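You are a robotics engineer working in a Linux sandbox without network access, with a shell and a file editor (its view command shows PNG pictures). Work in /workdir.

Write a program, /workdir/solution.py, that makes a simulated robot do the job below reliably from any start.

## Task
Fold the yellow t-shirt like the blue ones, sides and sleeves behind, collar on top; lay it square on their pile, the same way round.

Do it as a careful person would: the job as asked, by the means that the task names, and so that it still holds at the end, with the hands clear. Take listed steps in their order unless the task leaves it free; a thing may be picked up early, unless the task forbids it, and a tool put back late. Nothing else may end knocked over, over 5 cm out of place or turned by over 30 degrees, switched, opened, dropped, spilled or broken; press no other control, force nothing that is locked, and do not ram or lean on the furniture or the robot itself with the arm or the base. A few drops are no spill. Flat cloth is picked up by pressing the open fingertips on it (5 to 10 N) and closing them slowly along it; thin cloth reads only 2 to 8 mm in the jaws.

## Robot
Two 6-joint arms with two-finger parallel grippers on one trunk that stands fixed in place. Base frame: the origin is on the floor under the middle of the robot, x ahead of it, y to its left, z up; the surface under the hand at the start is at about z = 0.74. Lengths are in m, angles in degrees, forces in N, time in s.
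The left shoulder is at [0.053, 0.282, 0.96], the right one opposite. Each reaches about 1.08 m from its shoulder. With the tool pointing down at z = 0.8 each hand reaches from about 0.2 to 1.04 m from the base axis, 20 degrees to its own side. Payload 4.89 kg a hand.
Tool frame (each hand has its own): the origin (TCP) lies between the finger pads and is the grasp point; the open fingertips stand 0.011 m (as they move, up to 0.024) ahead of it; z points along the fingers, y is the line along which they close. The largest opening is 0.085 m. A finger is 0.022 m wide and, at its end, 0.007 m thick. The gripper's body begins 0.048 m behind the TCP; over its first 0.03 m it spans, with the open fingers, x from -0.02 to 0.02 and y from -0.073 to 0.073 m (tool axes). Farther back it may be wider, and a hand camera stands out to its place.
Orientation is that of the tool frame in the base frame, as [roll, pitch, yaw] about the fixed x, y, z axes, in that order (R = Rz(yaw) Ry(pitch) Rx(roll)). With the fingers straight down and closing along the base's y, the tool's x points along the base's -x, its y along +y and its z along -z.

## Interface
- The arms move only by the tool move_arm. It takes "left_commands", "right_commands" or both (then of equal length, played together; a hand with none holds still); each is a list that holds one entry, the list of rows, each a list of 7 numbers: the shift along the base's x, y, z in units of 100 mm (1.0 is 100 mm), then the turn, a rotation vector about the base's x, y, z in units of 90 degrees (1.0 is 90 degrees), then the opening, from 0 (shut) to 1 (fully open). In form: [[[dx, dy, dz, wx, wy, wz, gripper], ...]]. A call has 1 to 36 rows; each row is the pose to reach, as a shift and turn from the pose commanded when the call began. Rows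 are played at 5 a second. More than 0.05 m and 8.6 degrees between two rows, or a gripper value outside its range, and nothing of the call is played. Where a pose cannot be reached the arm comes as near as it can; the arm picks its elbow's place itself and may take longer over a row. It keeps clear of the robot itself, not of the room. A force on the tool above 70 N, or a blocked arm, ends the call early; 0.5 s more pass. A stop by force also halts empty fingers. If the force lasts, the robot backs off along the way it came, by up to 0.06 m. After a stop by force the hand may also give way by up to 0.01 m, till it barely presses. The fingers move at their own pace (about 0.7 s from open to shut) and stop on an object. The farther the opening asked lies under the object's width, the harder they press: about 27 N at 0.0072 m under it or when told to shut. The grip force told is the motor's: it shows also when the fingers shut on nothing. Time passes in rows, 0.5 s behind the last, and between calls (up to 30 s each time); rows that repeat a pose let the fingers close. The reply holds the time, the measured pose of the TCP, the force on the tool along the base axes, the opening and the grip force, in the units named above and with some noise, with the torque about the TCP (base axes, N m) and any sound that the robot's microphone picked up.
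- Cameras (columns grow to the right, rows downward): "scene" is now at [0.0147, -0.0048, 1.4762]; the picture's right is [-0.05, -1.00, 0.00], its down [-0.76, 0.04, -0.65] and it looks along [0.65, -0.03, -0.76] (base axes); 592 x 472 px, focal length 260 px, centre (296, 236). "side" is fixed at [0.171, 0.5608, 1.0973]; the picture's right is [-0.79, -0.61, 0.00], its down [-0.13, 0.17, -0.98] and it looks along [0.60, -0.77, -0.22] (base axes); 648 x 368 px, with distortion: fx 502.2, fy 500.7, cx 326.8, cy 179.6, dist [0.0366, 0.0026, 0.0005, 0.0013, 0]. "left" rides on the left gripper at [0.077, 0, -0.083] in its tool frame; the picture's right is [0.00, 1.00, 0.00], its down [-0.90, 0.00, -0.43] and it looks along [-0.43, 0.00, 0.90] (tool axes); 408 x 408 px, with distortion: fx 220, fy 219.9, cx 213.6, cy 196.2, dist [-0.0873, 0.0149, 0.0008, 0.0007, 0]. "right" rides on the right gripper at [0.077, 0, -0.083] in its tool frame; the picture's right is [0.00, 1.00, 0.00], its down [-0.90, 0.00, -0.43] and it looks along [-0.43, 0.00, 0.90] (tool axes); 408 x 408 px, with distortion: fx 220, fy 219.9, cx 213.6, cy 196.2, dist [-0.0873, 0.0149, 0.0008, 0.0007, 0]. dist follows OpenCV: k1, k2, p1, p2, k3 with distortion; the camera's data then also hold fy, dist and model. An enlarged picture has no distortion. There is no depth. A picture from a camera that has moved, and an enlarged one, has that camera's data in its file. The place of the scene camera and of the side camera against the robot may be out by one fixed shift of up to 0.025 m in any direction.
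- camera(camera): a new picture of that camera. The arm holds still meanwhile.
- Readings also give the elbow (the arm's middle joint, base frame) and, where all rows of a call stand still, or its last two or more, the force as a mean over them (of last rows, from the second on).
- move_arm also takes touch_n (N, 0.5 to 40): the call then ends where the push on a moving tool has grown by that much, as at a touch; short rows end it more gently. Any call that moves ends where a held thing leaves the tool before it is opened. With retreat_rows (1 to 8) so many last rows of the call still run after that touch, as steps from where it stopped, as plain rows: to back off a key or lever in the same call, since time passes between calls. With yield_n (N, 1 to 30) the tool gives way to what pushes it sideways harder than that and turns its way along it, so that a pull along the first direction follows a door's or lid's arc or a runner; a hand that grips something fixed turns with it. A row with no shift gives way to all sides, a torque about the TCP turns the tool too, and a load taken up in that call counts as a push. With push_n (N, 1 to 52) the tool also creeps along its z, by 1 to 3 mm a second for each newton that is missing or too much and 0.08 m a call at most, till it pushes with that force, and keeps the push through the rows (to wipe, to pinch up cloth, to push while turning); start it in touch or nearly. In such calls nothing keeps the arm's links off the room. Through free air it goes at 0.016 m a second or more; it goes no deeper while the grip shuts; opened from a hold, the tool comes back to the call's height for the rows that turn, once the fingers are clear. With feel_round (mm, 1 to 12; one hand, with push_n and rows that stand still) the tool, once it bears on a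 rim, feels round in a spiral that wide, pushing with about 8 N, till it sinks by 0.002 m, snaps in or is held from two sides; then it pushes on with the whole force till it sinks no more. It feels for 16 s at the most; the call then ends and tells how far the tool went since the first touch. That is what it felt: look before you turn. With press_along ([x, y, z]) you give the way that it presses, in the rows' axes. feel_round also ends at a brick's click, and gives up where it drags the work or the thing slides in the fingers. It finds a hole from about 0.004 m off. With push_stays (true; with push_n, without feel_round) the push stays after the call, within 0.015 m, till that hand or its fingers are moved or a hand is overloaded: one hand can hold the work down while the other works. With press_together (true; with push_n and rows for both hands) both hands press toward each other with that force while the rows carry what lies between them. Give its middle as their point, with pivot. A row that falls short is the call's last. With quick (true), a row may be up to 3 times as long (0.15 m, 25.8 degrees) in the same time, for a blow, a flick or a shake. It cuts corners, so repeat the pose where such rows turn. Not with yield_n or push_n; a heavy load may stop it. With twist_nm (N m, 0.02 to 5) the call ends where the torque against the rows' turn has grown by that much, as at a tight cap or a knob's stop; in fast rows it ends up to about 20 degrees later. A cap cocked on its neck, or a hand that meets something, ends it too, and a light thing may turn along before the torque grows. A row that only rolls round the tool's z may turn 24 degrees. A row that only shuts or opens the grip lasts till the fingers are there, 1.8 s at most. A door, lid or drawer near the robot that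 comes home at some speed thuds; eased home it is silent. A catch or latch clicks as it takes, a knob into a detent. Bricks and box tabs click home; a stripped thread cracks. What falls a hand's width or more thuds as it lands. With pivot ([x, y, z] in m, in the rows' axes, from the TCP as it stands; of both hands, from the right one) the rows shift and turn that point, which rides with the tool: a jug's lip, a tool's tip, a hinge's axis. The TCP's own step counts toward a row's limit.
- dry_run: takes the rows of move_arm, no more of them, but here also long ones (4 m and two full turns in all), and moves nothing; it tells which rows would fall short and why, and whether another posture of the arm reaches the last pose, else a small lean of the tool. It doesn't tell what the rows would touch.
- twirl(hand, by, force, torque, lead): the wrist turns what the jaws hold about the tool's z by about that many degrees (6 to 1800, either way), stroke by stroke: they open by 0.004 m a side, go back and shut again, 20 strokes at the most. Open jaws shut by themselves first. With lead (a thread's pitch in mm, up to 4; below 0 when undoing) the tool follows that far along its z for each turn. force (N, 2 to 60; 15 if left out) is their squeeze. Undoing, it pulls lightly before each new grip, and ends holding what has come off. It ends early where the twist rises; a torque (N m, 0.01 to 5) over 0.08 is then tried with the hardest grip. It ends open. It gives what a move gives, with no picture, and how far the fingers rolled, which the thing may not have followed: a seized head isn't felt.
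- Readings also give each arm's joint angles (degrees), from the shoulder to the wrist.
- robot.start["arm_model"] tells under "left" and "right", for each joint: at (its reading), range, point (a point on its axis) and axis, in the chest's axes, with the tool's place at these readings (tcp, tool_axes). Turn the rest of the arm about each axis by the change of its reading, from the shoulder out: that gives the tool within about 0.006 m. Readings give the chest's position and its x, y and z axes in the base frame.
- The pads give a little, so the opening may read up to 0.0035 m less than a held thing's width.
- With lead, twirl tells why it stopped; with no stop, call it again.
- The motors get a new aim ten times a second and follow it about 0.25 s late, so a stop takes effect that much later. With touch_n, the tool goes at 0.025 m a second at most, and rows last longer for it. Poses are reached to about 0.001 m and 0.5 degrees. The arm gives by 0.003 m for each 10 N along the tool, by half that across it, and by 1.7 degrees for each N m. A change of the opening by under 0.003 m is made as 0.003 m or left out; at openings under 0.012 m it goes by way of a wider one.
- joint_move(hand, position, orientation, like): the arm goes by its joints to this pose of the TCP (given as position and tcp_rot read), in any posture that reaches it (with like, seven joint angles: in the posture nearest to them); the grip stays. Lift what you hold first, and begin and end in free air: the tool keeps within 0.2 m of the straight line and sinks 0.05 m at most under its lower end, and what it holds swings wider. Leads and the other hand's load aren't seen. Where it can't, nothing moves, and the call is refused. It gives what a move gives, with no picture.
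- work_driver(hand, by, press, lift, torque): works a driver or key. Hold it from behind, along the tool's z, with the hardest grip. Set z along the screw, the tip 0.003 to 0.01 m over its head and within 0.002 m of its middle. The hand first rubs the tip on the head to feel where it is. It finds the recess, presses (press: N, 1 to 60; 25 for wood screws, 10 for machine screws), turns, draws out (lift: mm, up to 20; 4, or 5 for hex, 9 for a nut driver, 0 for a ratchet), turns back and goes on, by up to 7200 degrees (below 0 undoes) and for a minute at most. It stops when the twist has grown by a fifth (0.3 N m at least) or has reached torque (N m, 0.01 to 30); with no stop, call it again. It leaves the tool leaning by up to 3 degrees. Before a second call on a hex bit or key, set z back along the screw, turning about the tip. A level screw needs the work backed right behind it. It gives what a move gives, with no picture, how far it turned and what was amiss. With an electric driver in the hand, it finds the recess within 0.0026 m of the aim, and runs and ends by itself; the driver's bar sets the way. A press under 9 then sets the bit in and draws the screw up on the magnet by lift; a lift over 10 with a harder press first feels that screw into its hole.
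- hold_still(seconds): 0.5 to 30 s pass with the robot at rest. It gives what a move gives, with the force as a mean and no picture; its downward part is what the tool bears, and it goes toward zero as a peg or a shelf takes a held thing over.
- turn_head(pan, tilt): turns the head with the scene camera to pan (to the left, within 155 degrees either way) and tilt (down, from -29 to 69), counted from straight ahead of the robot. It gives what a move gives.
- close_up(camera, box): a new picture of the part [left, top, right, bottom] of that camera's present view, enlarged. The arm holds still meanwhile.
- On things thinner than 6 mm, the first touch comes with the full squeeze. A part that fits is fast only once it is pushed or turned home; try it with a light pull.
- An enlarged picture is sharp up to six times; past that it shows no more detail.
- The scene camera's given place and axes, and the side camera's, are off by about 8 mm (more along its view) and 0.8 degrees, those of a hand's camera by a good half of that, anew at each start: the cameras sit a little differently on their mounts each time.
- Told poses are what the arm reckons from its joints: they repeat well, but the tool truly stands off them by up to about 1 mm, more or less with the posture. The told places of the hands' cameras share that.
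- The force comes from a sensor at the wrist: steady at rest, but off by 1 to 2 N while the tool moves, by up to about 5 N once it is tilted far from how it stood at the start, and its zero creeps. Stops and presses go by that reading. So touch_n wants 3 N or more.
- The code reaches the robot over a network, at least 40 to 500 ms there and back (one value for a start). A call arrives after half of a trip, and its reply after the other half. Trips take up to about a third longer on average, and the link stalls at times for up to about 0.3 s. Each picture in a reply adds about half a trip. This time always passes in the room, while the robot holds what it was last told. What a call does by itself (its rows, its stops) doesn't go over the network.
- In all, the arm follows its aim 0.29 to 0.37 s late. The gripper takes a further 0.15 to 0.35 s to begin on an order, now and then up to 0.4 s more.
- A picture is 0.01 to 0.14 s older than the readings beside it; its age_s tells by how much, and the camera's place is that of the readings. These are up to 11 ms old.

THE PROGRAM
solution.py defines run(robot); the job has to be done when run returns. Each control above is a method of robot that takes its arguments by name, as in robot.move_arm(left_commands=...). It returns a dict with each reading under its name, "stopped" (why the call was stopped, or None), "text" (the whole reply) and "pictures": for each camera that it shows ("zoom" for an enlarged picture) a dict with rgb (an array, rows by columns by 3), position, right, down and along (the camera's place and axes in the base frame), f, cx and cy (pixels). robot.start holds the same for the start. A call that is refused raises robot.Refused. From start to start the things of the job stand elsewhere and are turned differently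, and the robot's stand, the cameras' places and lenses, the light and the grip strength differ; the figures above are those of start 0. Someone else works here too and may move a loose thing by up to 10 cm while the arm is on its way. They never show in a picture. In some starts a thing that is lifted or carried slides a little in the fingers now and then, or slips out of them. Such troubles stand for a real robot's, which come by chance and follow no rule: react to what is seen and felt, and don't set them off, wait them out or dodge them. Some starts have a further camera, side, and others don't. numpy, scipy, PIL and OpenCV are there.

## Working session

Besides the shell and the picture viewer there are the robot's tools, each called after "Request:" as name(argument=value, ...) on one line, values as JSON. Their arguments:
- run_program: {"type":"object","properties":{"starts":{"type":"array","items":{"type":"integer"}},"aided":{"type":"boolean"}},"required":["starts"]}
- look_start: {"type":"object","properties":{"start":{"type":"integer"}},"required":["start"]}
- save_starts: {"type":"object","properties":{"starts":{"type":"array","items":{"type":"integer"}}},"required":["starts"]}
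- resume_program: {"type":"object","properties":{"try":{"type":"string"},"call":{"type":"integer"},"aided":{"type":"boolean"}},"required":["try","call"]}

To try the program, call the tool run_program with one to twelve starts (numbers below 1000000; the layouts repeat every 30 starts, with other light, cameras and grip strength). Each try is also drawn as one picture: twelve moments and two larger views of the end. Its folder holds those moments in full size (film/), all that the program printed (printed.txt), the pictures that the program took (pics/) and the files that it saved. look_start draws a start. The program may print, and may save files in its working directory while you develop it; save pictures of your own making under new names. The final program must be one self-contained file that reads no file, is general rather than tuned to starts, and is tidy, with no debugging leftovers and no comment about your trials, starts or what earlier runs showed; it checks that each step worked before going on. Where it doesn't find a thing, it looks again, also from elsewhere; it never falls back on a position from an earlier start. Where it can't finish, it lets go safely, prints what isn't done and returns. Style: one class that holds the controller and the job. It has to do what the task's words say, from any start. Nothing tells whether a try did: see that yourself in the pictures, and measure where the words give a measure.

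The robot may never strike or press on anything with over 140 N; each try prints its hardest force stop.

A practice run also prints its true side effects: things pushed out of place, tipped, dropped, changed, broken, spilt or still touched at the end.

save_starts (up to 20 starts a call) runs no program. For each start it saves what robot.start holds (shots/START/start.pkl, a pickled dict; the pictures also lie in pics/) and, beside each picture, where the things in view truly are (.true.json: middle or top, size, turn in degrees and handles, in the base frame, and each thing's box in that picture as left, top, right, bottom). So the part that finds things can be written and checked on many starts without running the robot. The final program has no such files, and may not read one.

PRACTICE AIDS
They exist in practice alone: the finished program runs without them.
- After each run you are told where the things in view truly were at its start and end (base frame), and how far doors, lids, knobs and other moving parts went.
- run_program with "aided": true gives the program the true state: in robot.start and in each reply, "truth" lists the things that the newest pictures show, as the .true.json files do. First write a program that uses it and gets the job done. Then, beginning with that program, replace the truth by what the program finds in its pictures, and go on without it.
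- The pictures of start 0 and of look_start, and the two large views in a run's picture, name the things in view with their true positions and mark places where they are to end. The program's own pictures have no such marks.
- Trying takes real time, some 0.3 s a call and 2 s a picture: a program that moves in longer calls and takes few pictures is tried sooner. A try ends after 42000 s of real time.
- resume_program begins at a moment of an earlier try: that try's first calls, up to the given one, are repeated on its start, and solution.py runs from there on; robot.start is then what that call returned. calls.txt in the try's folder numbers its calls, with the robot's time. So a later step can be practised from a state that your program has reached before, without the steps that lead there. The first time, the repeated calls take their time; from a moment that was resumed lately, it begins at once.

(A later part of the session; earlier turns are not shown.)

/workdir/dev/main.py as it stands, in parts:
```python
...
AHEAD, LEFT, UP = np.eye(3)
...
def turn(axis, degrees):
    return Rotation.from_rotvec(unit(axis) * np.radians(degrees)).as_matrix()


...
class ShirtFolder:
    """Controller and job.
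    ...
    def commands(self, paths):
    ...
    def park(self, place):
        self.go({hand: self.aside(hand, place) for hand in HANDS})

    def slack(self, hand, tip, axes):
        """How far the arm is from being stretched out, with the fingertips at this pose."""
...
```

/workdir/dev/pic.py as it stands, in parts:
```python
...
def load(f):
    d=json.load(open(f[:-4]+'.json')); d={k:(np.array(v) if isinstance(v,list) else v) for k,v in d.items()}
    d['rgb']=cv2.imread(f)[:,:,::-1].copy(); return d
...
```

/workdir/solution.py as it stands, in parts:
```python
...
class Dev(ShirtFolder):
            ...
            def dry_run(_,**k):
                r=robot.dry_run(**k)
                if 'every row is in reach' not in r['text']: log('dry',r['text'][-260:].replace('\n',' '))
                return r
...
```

View /workdir/dev/m2.png

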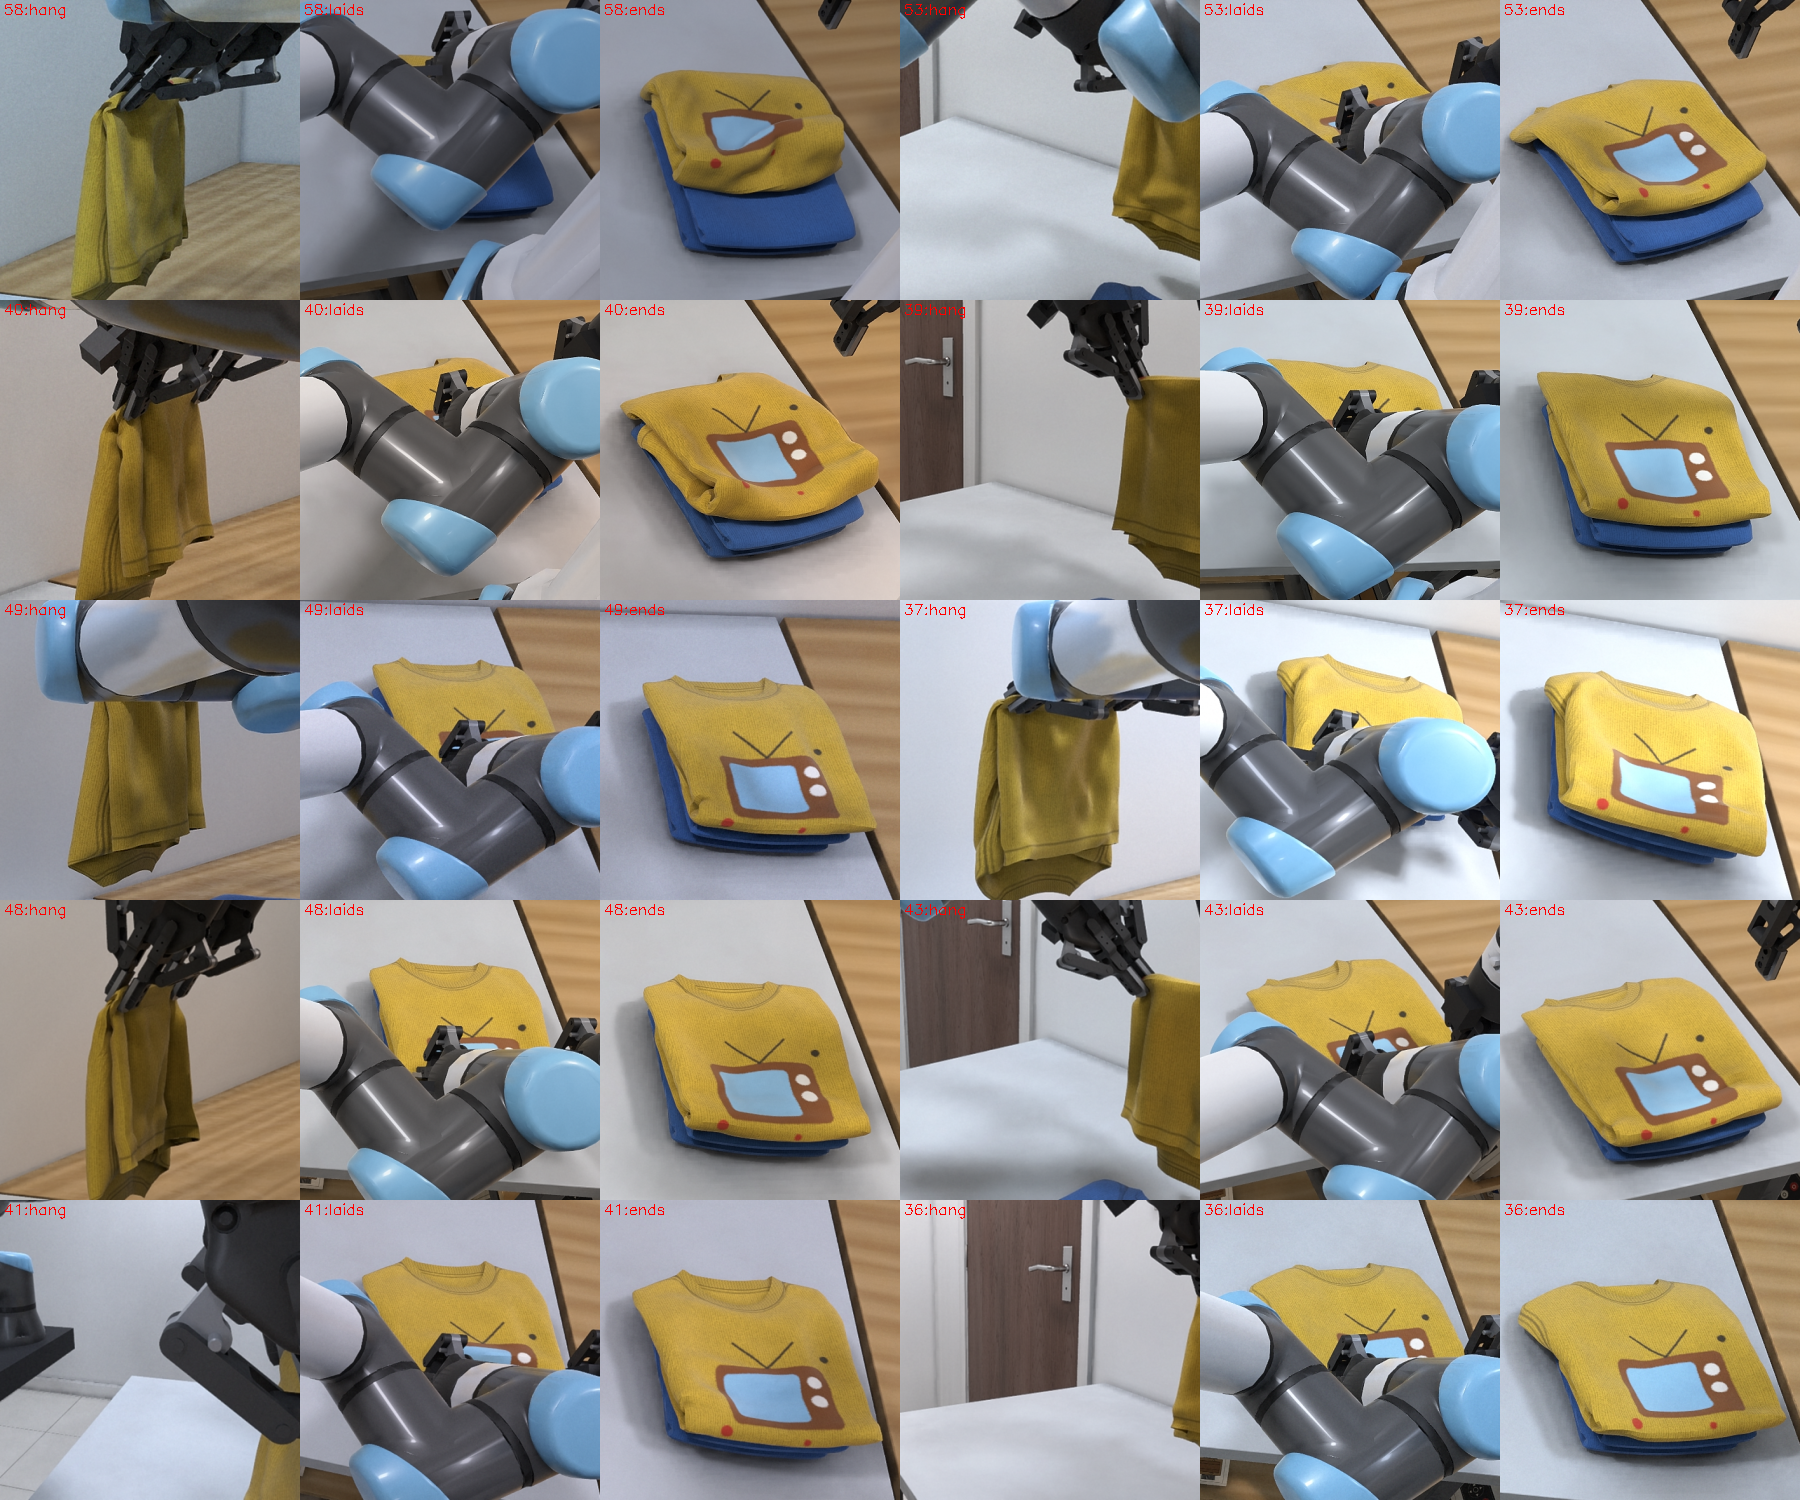

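View /workdir/dev/m.png

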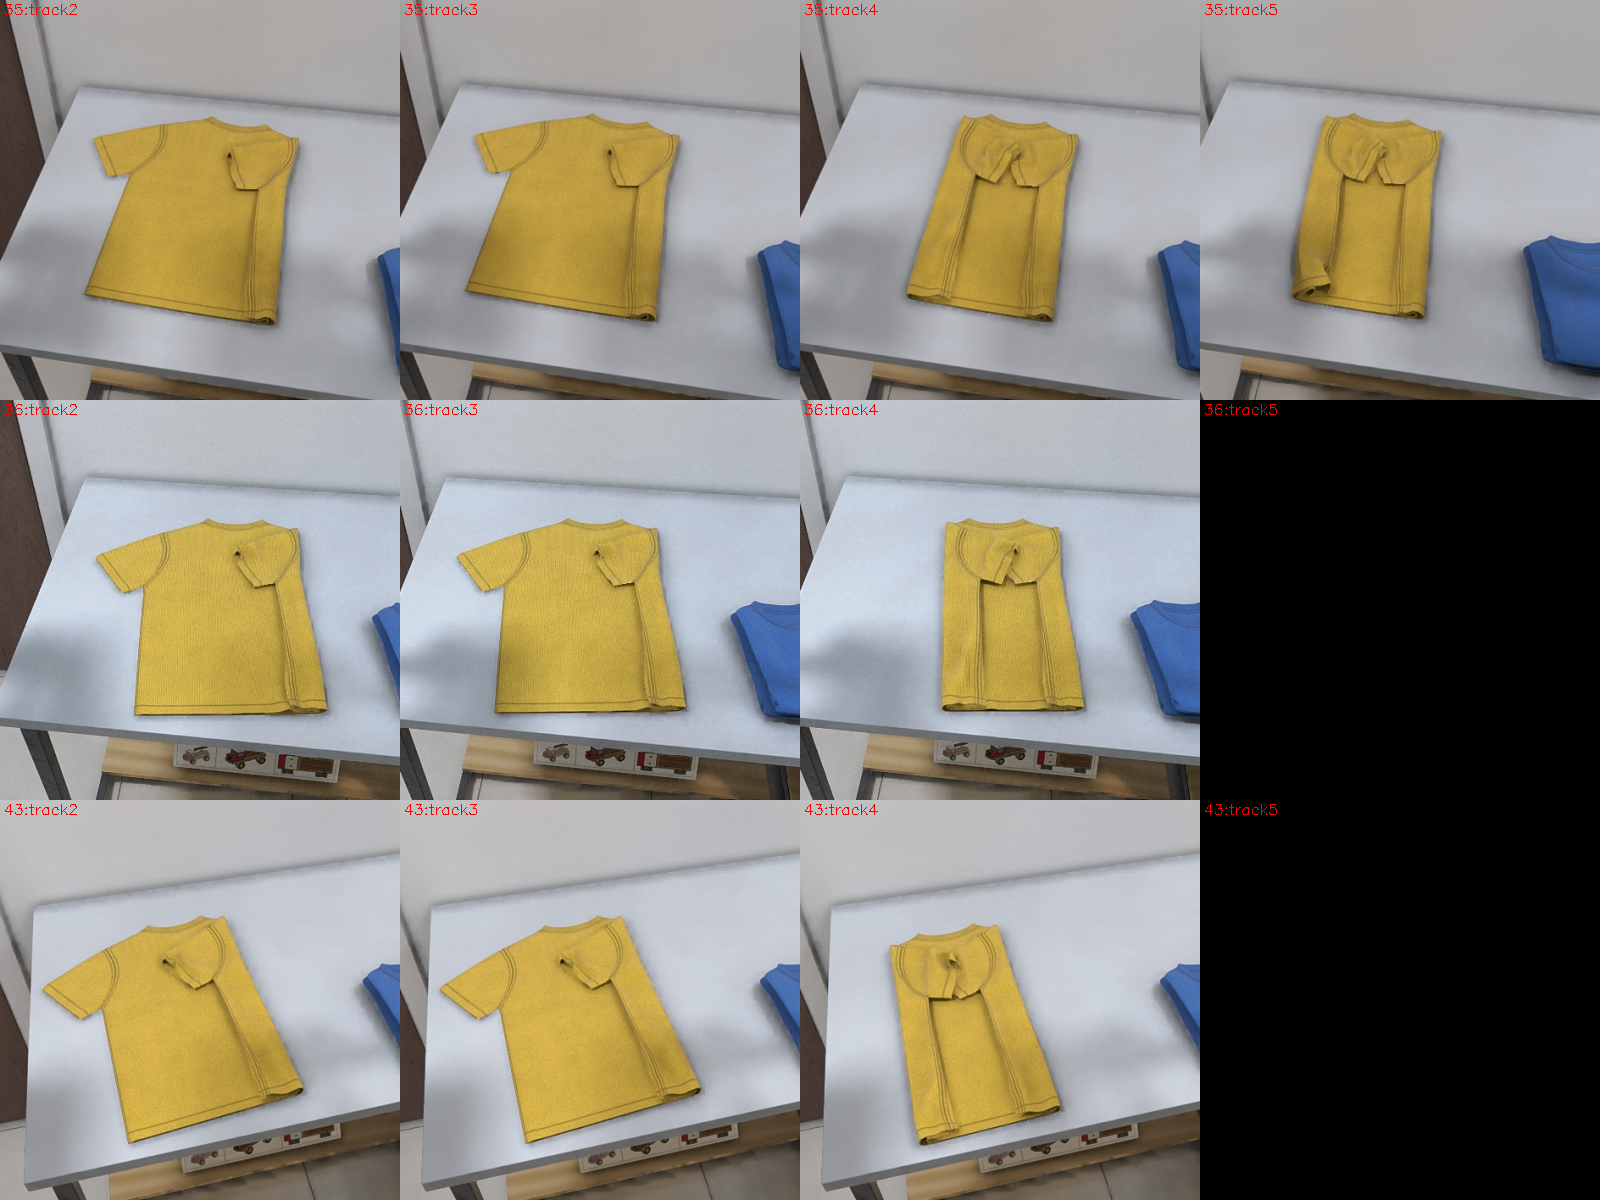

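```bash
cd /workdir; cat > dev/e7.py <<'E'


import json
def run(robot):
    f=ShirtFolder(robot); key=round(robot.start['right_position'][0],3)
    piles=[(0.497,-0.484,-6),(0.553,-0.51,0),(0.507,-0.428,-1),(0.56,-0.492,7),(0.646,-0.466,0),(0.539,-0.294,6)]
    px,py,yaw=piles[KEYS.index(key)]
    f.park(0*UP)
    pu=turn(UP,yaw)[:,0]; v=np.cross(UP,pu); out=open('res.txt','w')
    for ll,lt,rl,rt in product((0,10,20),(20,35,50,65),(0,10,20),(-5,10,25,40)):
        c=np.array([px,py,0.794])-pu*0.09
        def ax(side,lean,tilt):
            x=side*v; return turn(v,-tilt)@turn(pu,-side*lean)@np.column_stack([x,np.cross(x,UP),-UP])
        L=ax(1,ll,lt); R=ax(-1,rl,rt)
        P={'left':[(c+v*0.068+pu*0.1+UP*0.1,L,0)],'right':[(c-v*0.15+pu*0.1+UP*0.1,R,0)]}
        for k in range(17):
            P['left'].append((c+v*0.068,L,0)); P['right'].append((c+v*(-0.068-0.08+0.01*k),R,0))
        t=robot.dry_run(**f.commands(P))['text']
        print(json.dumps([px,py,yaw,ll,lt,rl,rt,f.slack('left',c+v*0.068,L),t]),file=out)
    out.close()
E
python3 - <<'E'
import pickle
K=[round(pickle.load(open(f'/workdir/shots/{s}/start.pkl','rb'))['right_position'][0],3) for s in range(6)]
print(K); open('/tmp/k.py','w').write(f'KEYS={K}\n')
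E
cat dev/main.py dev/e7.py /tmp/k.py > solution.py
```

```text
[0.548, 0.705, 0.637, 0.612, 0.564, 0.541]
```

Request:
run_program(starts=[0,1,2,3,4,5], aided=true)

```text
start 0: the program ran to its end; ended at 12 s after 145 calls; force stops 0; side effects: none; picture: runs/013_start0/film.png
truly, at the start (base frame, m): yellow t-shirt middle [0.69, -0.027, 0.742], its own corners (two of the hem, then the upper outer ends) [[0.462, -0.197, 0.742], [0.456, 0.135, 0.742], [0.8, 0.227, 0.743], [0.809, -0.277, 0.743]], the middle of its top edge [0.893, -0.023, 0.742], 100% lying open; folded blue t-shirt middle [0.623, -0.402, 0.771], turned -90.0 degrees; folded blue t-shirt middle [0.633, -0.399, 0.75], turned -93.0 degrees
truly, at the end (base frame, m): yellow t-shirt middle [0.69, -0.027, 0.742], its own corners (two of the hem, then the upper outer ends) [[0.462, -0.197, 0.742], [0.456, 0.135, 0.742], [0.8, 0.227, 0.743], [0.809, -0.277, 0.743]], the middle of its top edge [0.893, -0.023, 0.742], 100% lying open; folded blue t-shirt middle [0.623, -0.402, 0.771], turned -90.0 degrees; folded blue t-shirt middle [0.633, -0.399, 0.75], turned -93.0 degrees

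start 1: the program ran to its end; ended at 11 s after 145 calls; force stops 0; side effects: none; picture: runs/013_start1/film.png
truly, at the start (base frame, m): yellow t-shirt middle [0.648, -0.063, 0.742], its own corners (two of the hem, then the upper outer ends) [[0.411, -0.221, 0.742], [0.423, 0.111, 0.742], [0.771, 0.185, 0.743], [0.754, -0.319, 0.743]], the middle of its top edge [0.851, -0.07, 0.742], 100% lying open; folded blue t-shirt middle [0.599, -0.444, 0.771], turned -83.0 degrees; folded blue t-shirt middle [0.61, -0.435, 0.75], turned -86.0 degrees
truly, at the end (base frame, m): yellow t-shirt middle [0.648, -0.063, 0.742], its own corners (two of the hem, then the upper outer ends) [[0.411, -0.221, 0.742], [0.423, 0.111, 0.742], [0.771, 0.185, 0.743], [0.754, -0.319, 0.743]], the middle of its top edge [0.851, -0.07, 0.742], 100% lying open; folded blue t-shirt middle [0.599, -0.444, 0.771], turned -83.0 degrees; folded blue t-shirt middle [0.61, -0.435, 0.75], turned -86.0 degrees

start 2: the program ran to its end; ended at 19 s after 145 calls; force stops 0; side effects: none; picture: runs/013_start2/film.png
truly, at the start (base frame, m): yellow t-shirt middle [0.656, -0.053, 0.742], its own corners (two of the hem, then the upper outer ends) [[0.43, -0.227, 0.742], [0.419, 0.106, 0.742], [0.762, 0.203, 0.743], [0.779, -0.301, 0.743]], the middle of its top edge [0.859, -0.046, 0.742], 100% lying open; folded blue t-shirt middle [0.518, -0.435, 0.771], turned -90.0 degrees; folded blue t-shirt middle [0.528, -0.432, 0.75], turned -92.0 degrees
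truly, at the end (base frame, m): yellow t-shirt middle [0.656, -0.053, 0.742], its own corners (two of the hem, then the upper outer ends) [[0.43, -0.227, 0.742], [0.419, 0.106, 0.742], [0.762, 0.203, 0.743], [0.779, -0.301, 0.743]], the middle of its top edge [0.859, -0.046, 0.742], 100% lying open; folded blue t-shirt middle [0.518, -0.435, 0.771], turned -90.0 degrees; folded blue t-shirt middle [0.528, -0.432, 0.75], turned -92.0 degrees

start 3: the program ran to its end; ended at 35 s after 145 calls; force stops 0; side effects: none; picture: runs/013_start3/film.png
truly, at the start (base frame, m): yellow t-shirt middle [0.696, 0.1, 0.742], its own corners (two of the hem, then the upper outer ends) [[0.485, -0.092, 0.742], [0.447, 0.239, 0.742], [0.782, 0.363, 0.743], [0.839, -0.138, 0.743]], the middle of its top edge [0.898, 0.123, 0.742], 100% lying open; folded blue t-shirt middle [0.591, -0.302, 0.771], turned -90.0 degrees; folded blue t-shirt middle [0.601, -0.299, 0.75], turned -93.0 degrees
truly, at the end (base frame, m): yellow t-shirt middle [0.696, 0.1, 0.742], its own corners (two of the hem, then the upper outer ends) [[0.485, -0.092, 0.742], [0.447, 0.239, 0.742], [0.782, 0.363, 0.743], [0.839, -0.138, 0.743]], the middle of its top edge [0.898, 0.123, 0.742], 100% lying open; folded blue t-shirt middle [0.591, -0.302, 0.771], turned -90.0 degrees; folded blue t-shirt middle [0.601, -0.299, 0.75], turned -93.0 degrees

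start 4: the program ran to its end; ended at 32 s after 145 calls; force stops 0; side effects: none; picture: runs/013_start4/film.png
truly, at the start (base frame, m): yellow t-shirt middle [0.709, -0.081, 0.742], its own corners (two of the hem, then the upper outer ends) [[0.48, -0.25, 0.742], [0.475, 0.082, 0.742], [0.82, 0.173, 0.743], [0.827, -0.331, 0.743]], the middle of its top edge [0.912, -0.078, 0.742], 100% lying open; folded blue t-shirt middle [0.553, -0.51, 0.771], turned -90.0 degrees; folded blue t-shirt middle [0.563, -0.507, 0.75], turned -92.0 degrees
truly, at the end (base frame, m): yellow t-shirt middle [0.709, -0.081, 0.742], its own corners (two of the hem, then the upper outer ends) [[0.48, -0.25, 0.742], [0.475, 0.082, 0.742], [0.82, 0.173, 0.743], [0.827, -0.331, 0.743]], the middle of its top edge [0.912, -0.078, 0.742], 100% lying open; folded blue t-shirt middle [0.553, -0.51, 0.771], turned -90.0 degrees; folded blue t-shirt middle [0.563, -0.507, 0.75], turned -92.0 degrees

start 5: the program ran to its end; ended at 67 s after 145 calls; force stops 0; side effects: none; picture: runs/013_start5/film.png
truly, at the start (base frame, m): yellow t-shirt middle [0.719, 0.094, 0.742], its own corners (two of the hem, then the upper outer ends) [[0.479, -0.06, 0.742], [0.497, 0.273, 0.742], [0.848, 0.339, 0.743], [0.82, -0.165, 0.743]], the middle of its top edge [0.922, 0.082, 0.742], 100% lying open; folded blue t-shirt middle [0.539, -0.294, 0.771], turned -84.0 degrees; folded blue t-shirt middle [0.551, -0.286, 0.75], turned -87.0 degrees; door lever middle [1.022, 0.611, 1.021], turned to -0.0 degrees (shut 0.0, open 40.0)
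truly, at the end (base frame, m): yellow t-shirt middle [0.719, 0.094, 0.742], its own corners (two of the hem, then the upper outer ends) [[0.479, -0.06, 0.742], [0.497, 0.273, 0.742], [0.848, 0.339, 0.743], [0.82, -0.165, 0.743]], the middle of its top edge [0.922, 0.082, 0.742], 100% lying open; folded blue t-shirt middle [0.539, -0.294, 0.771], turned -84.0 degrees; folded blue t-shirt middle [0.551, -0.286, 0.75], turned -87.0 degrees
truly, parts that move: door lever turns from 0 (shut) to 40 (open) degrees: -0 at the start, -0 to -0 on the way, -0 at the end
```

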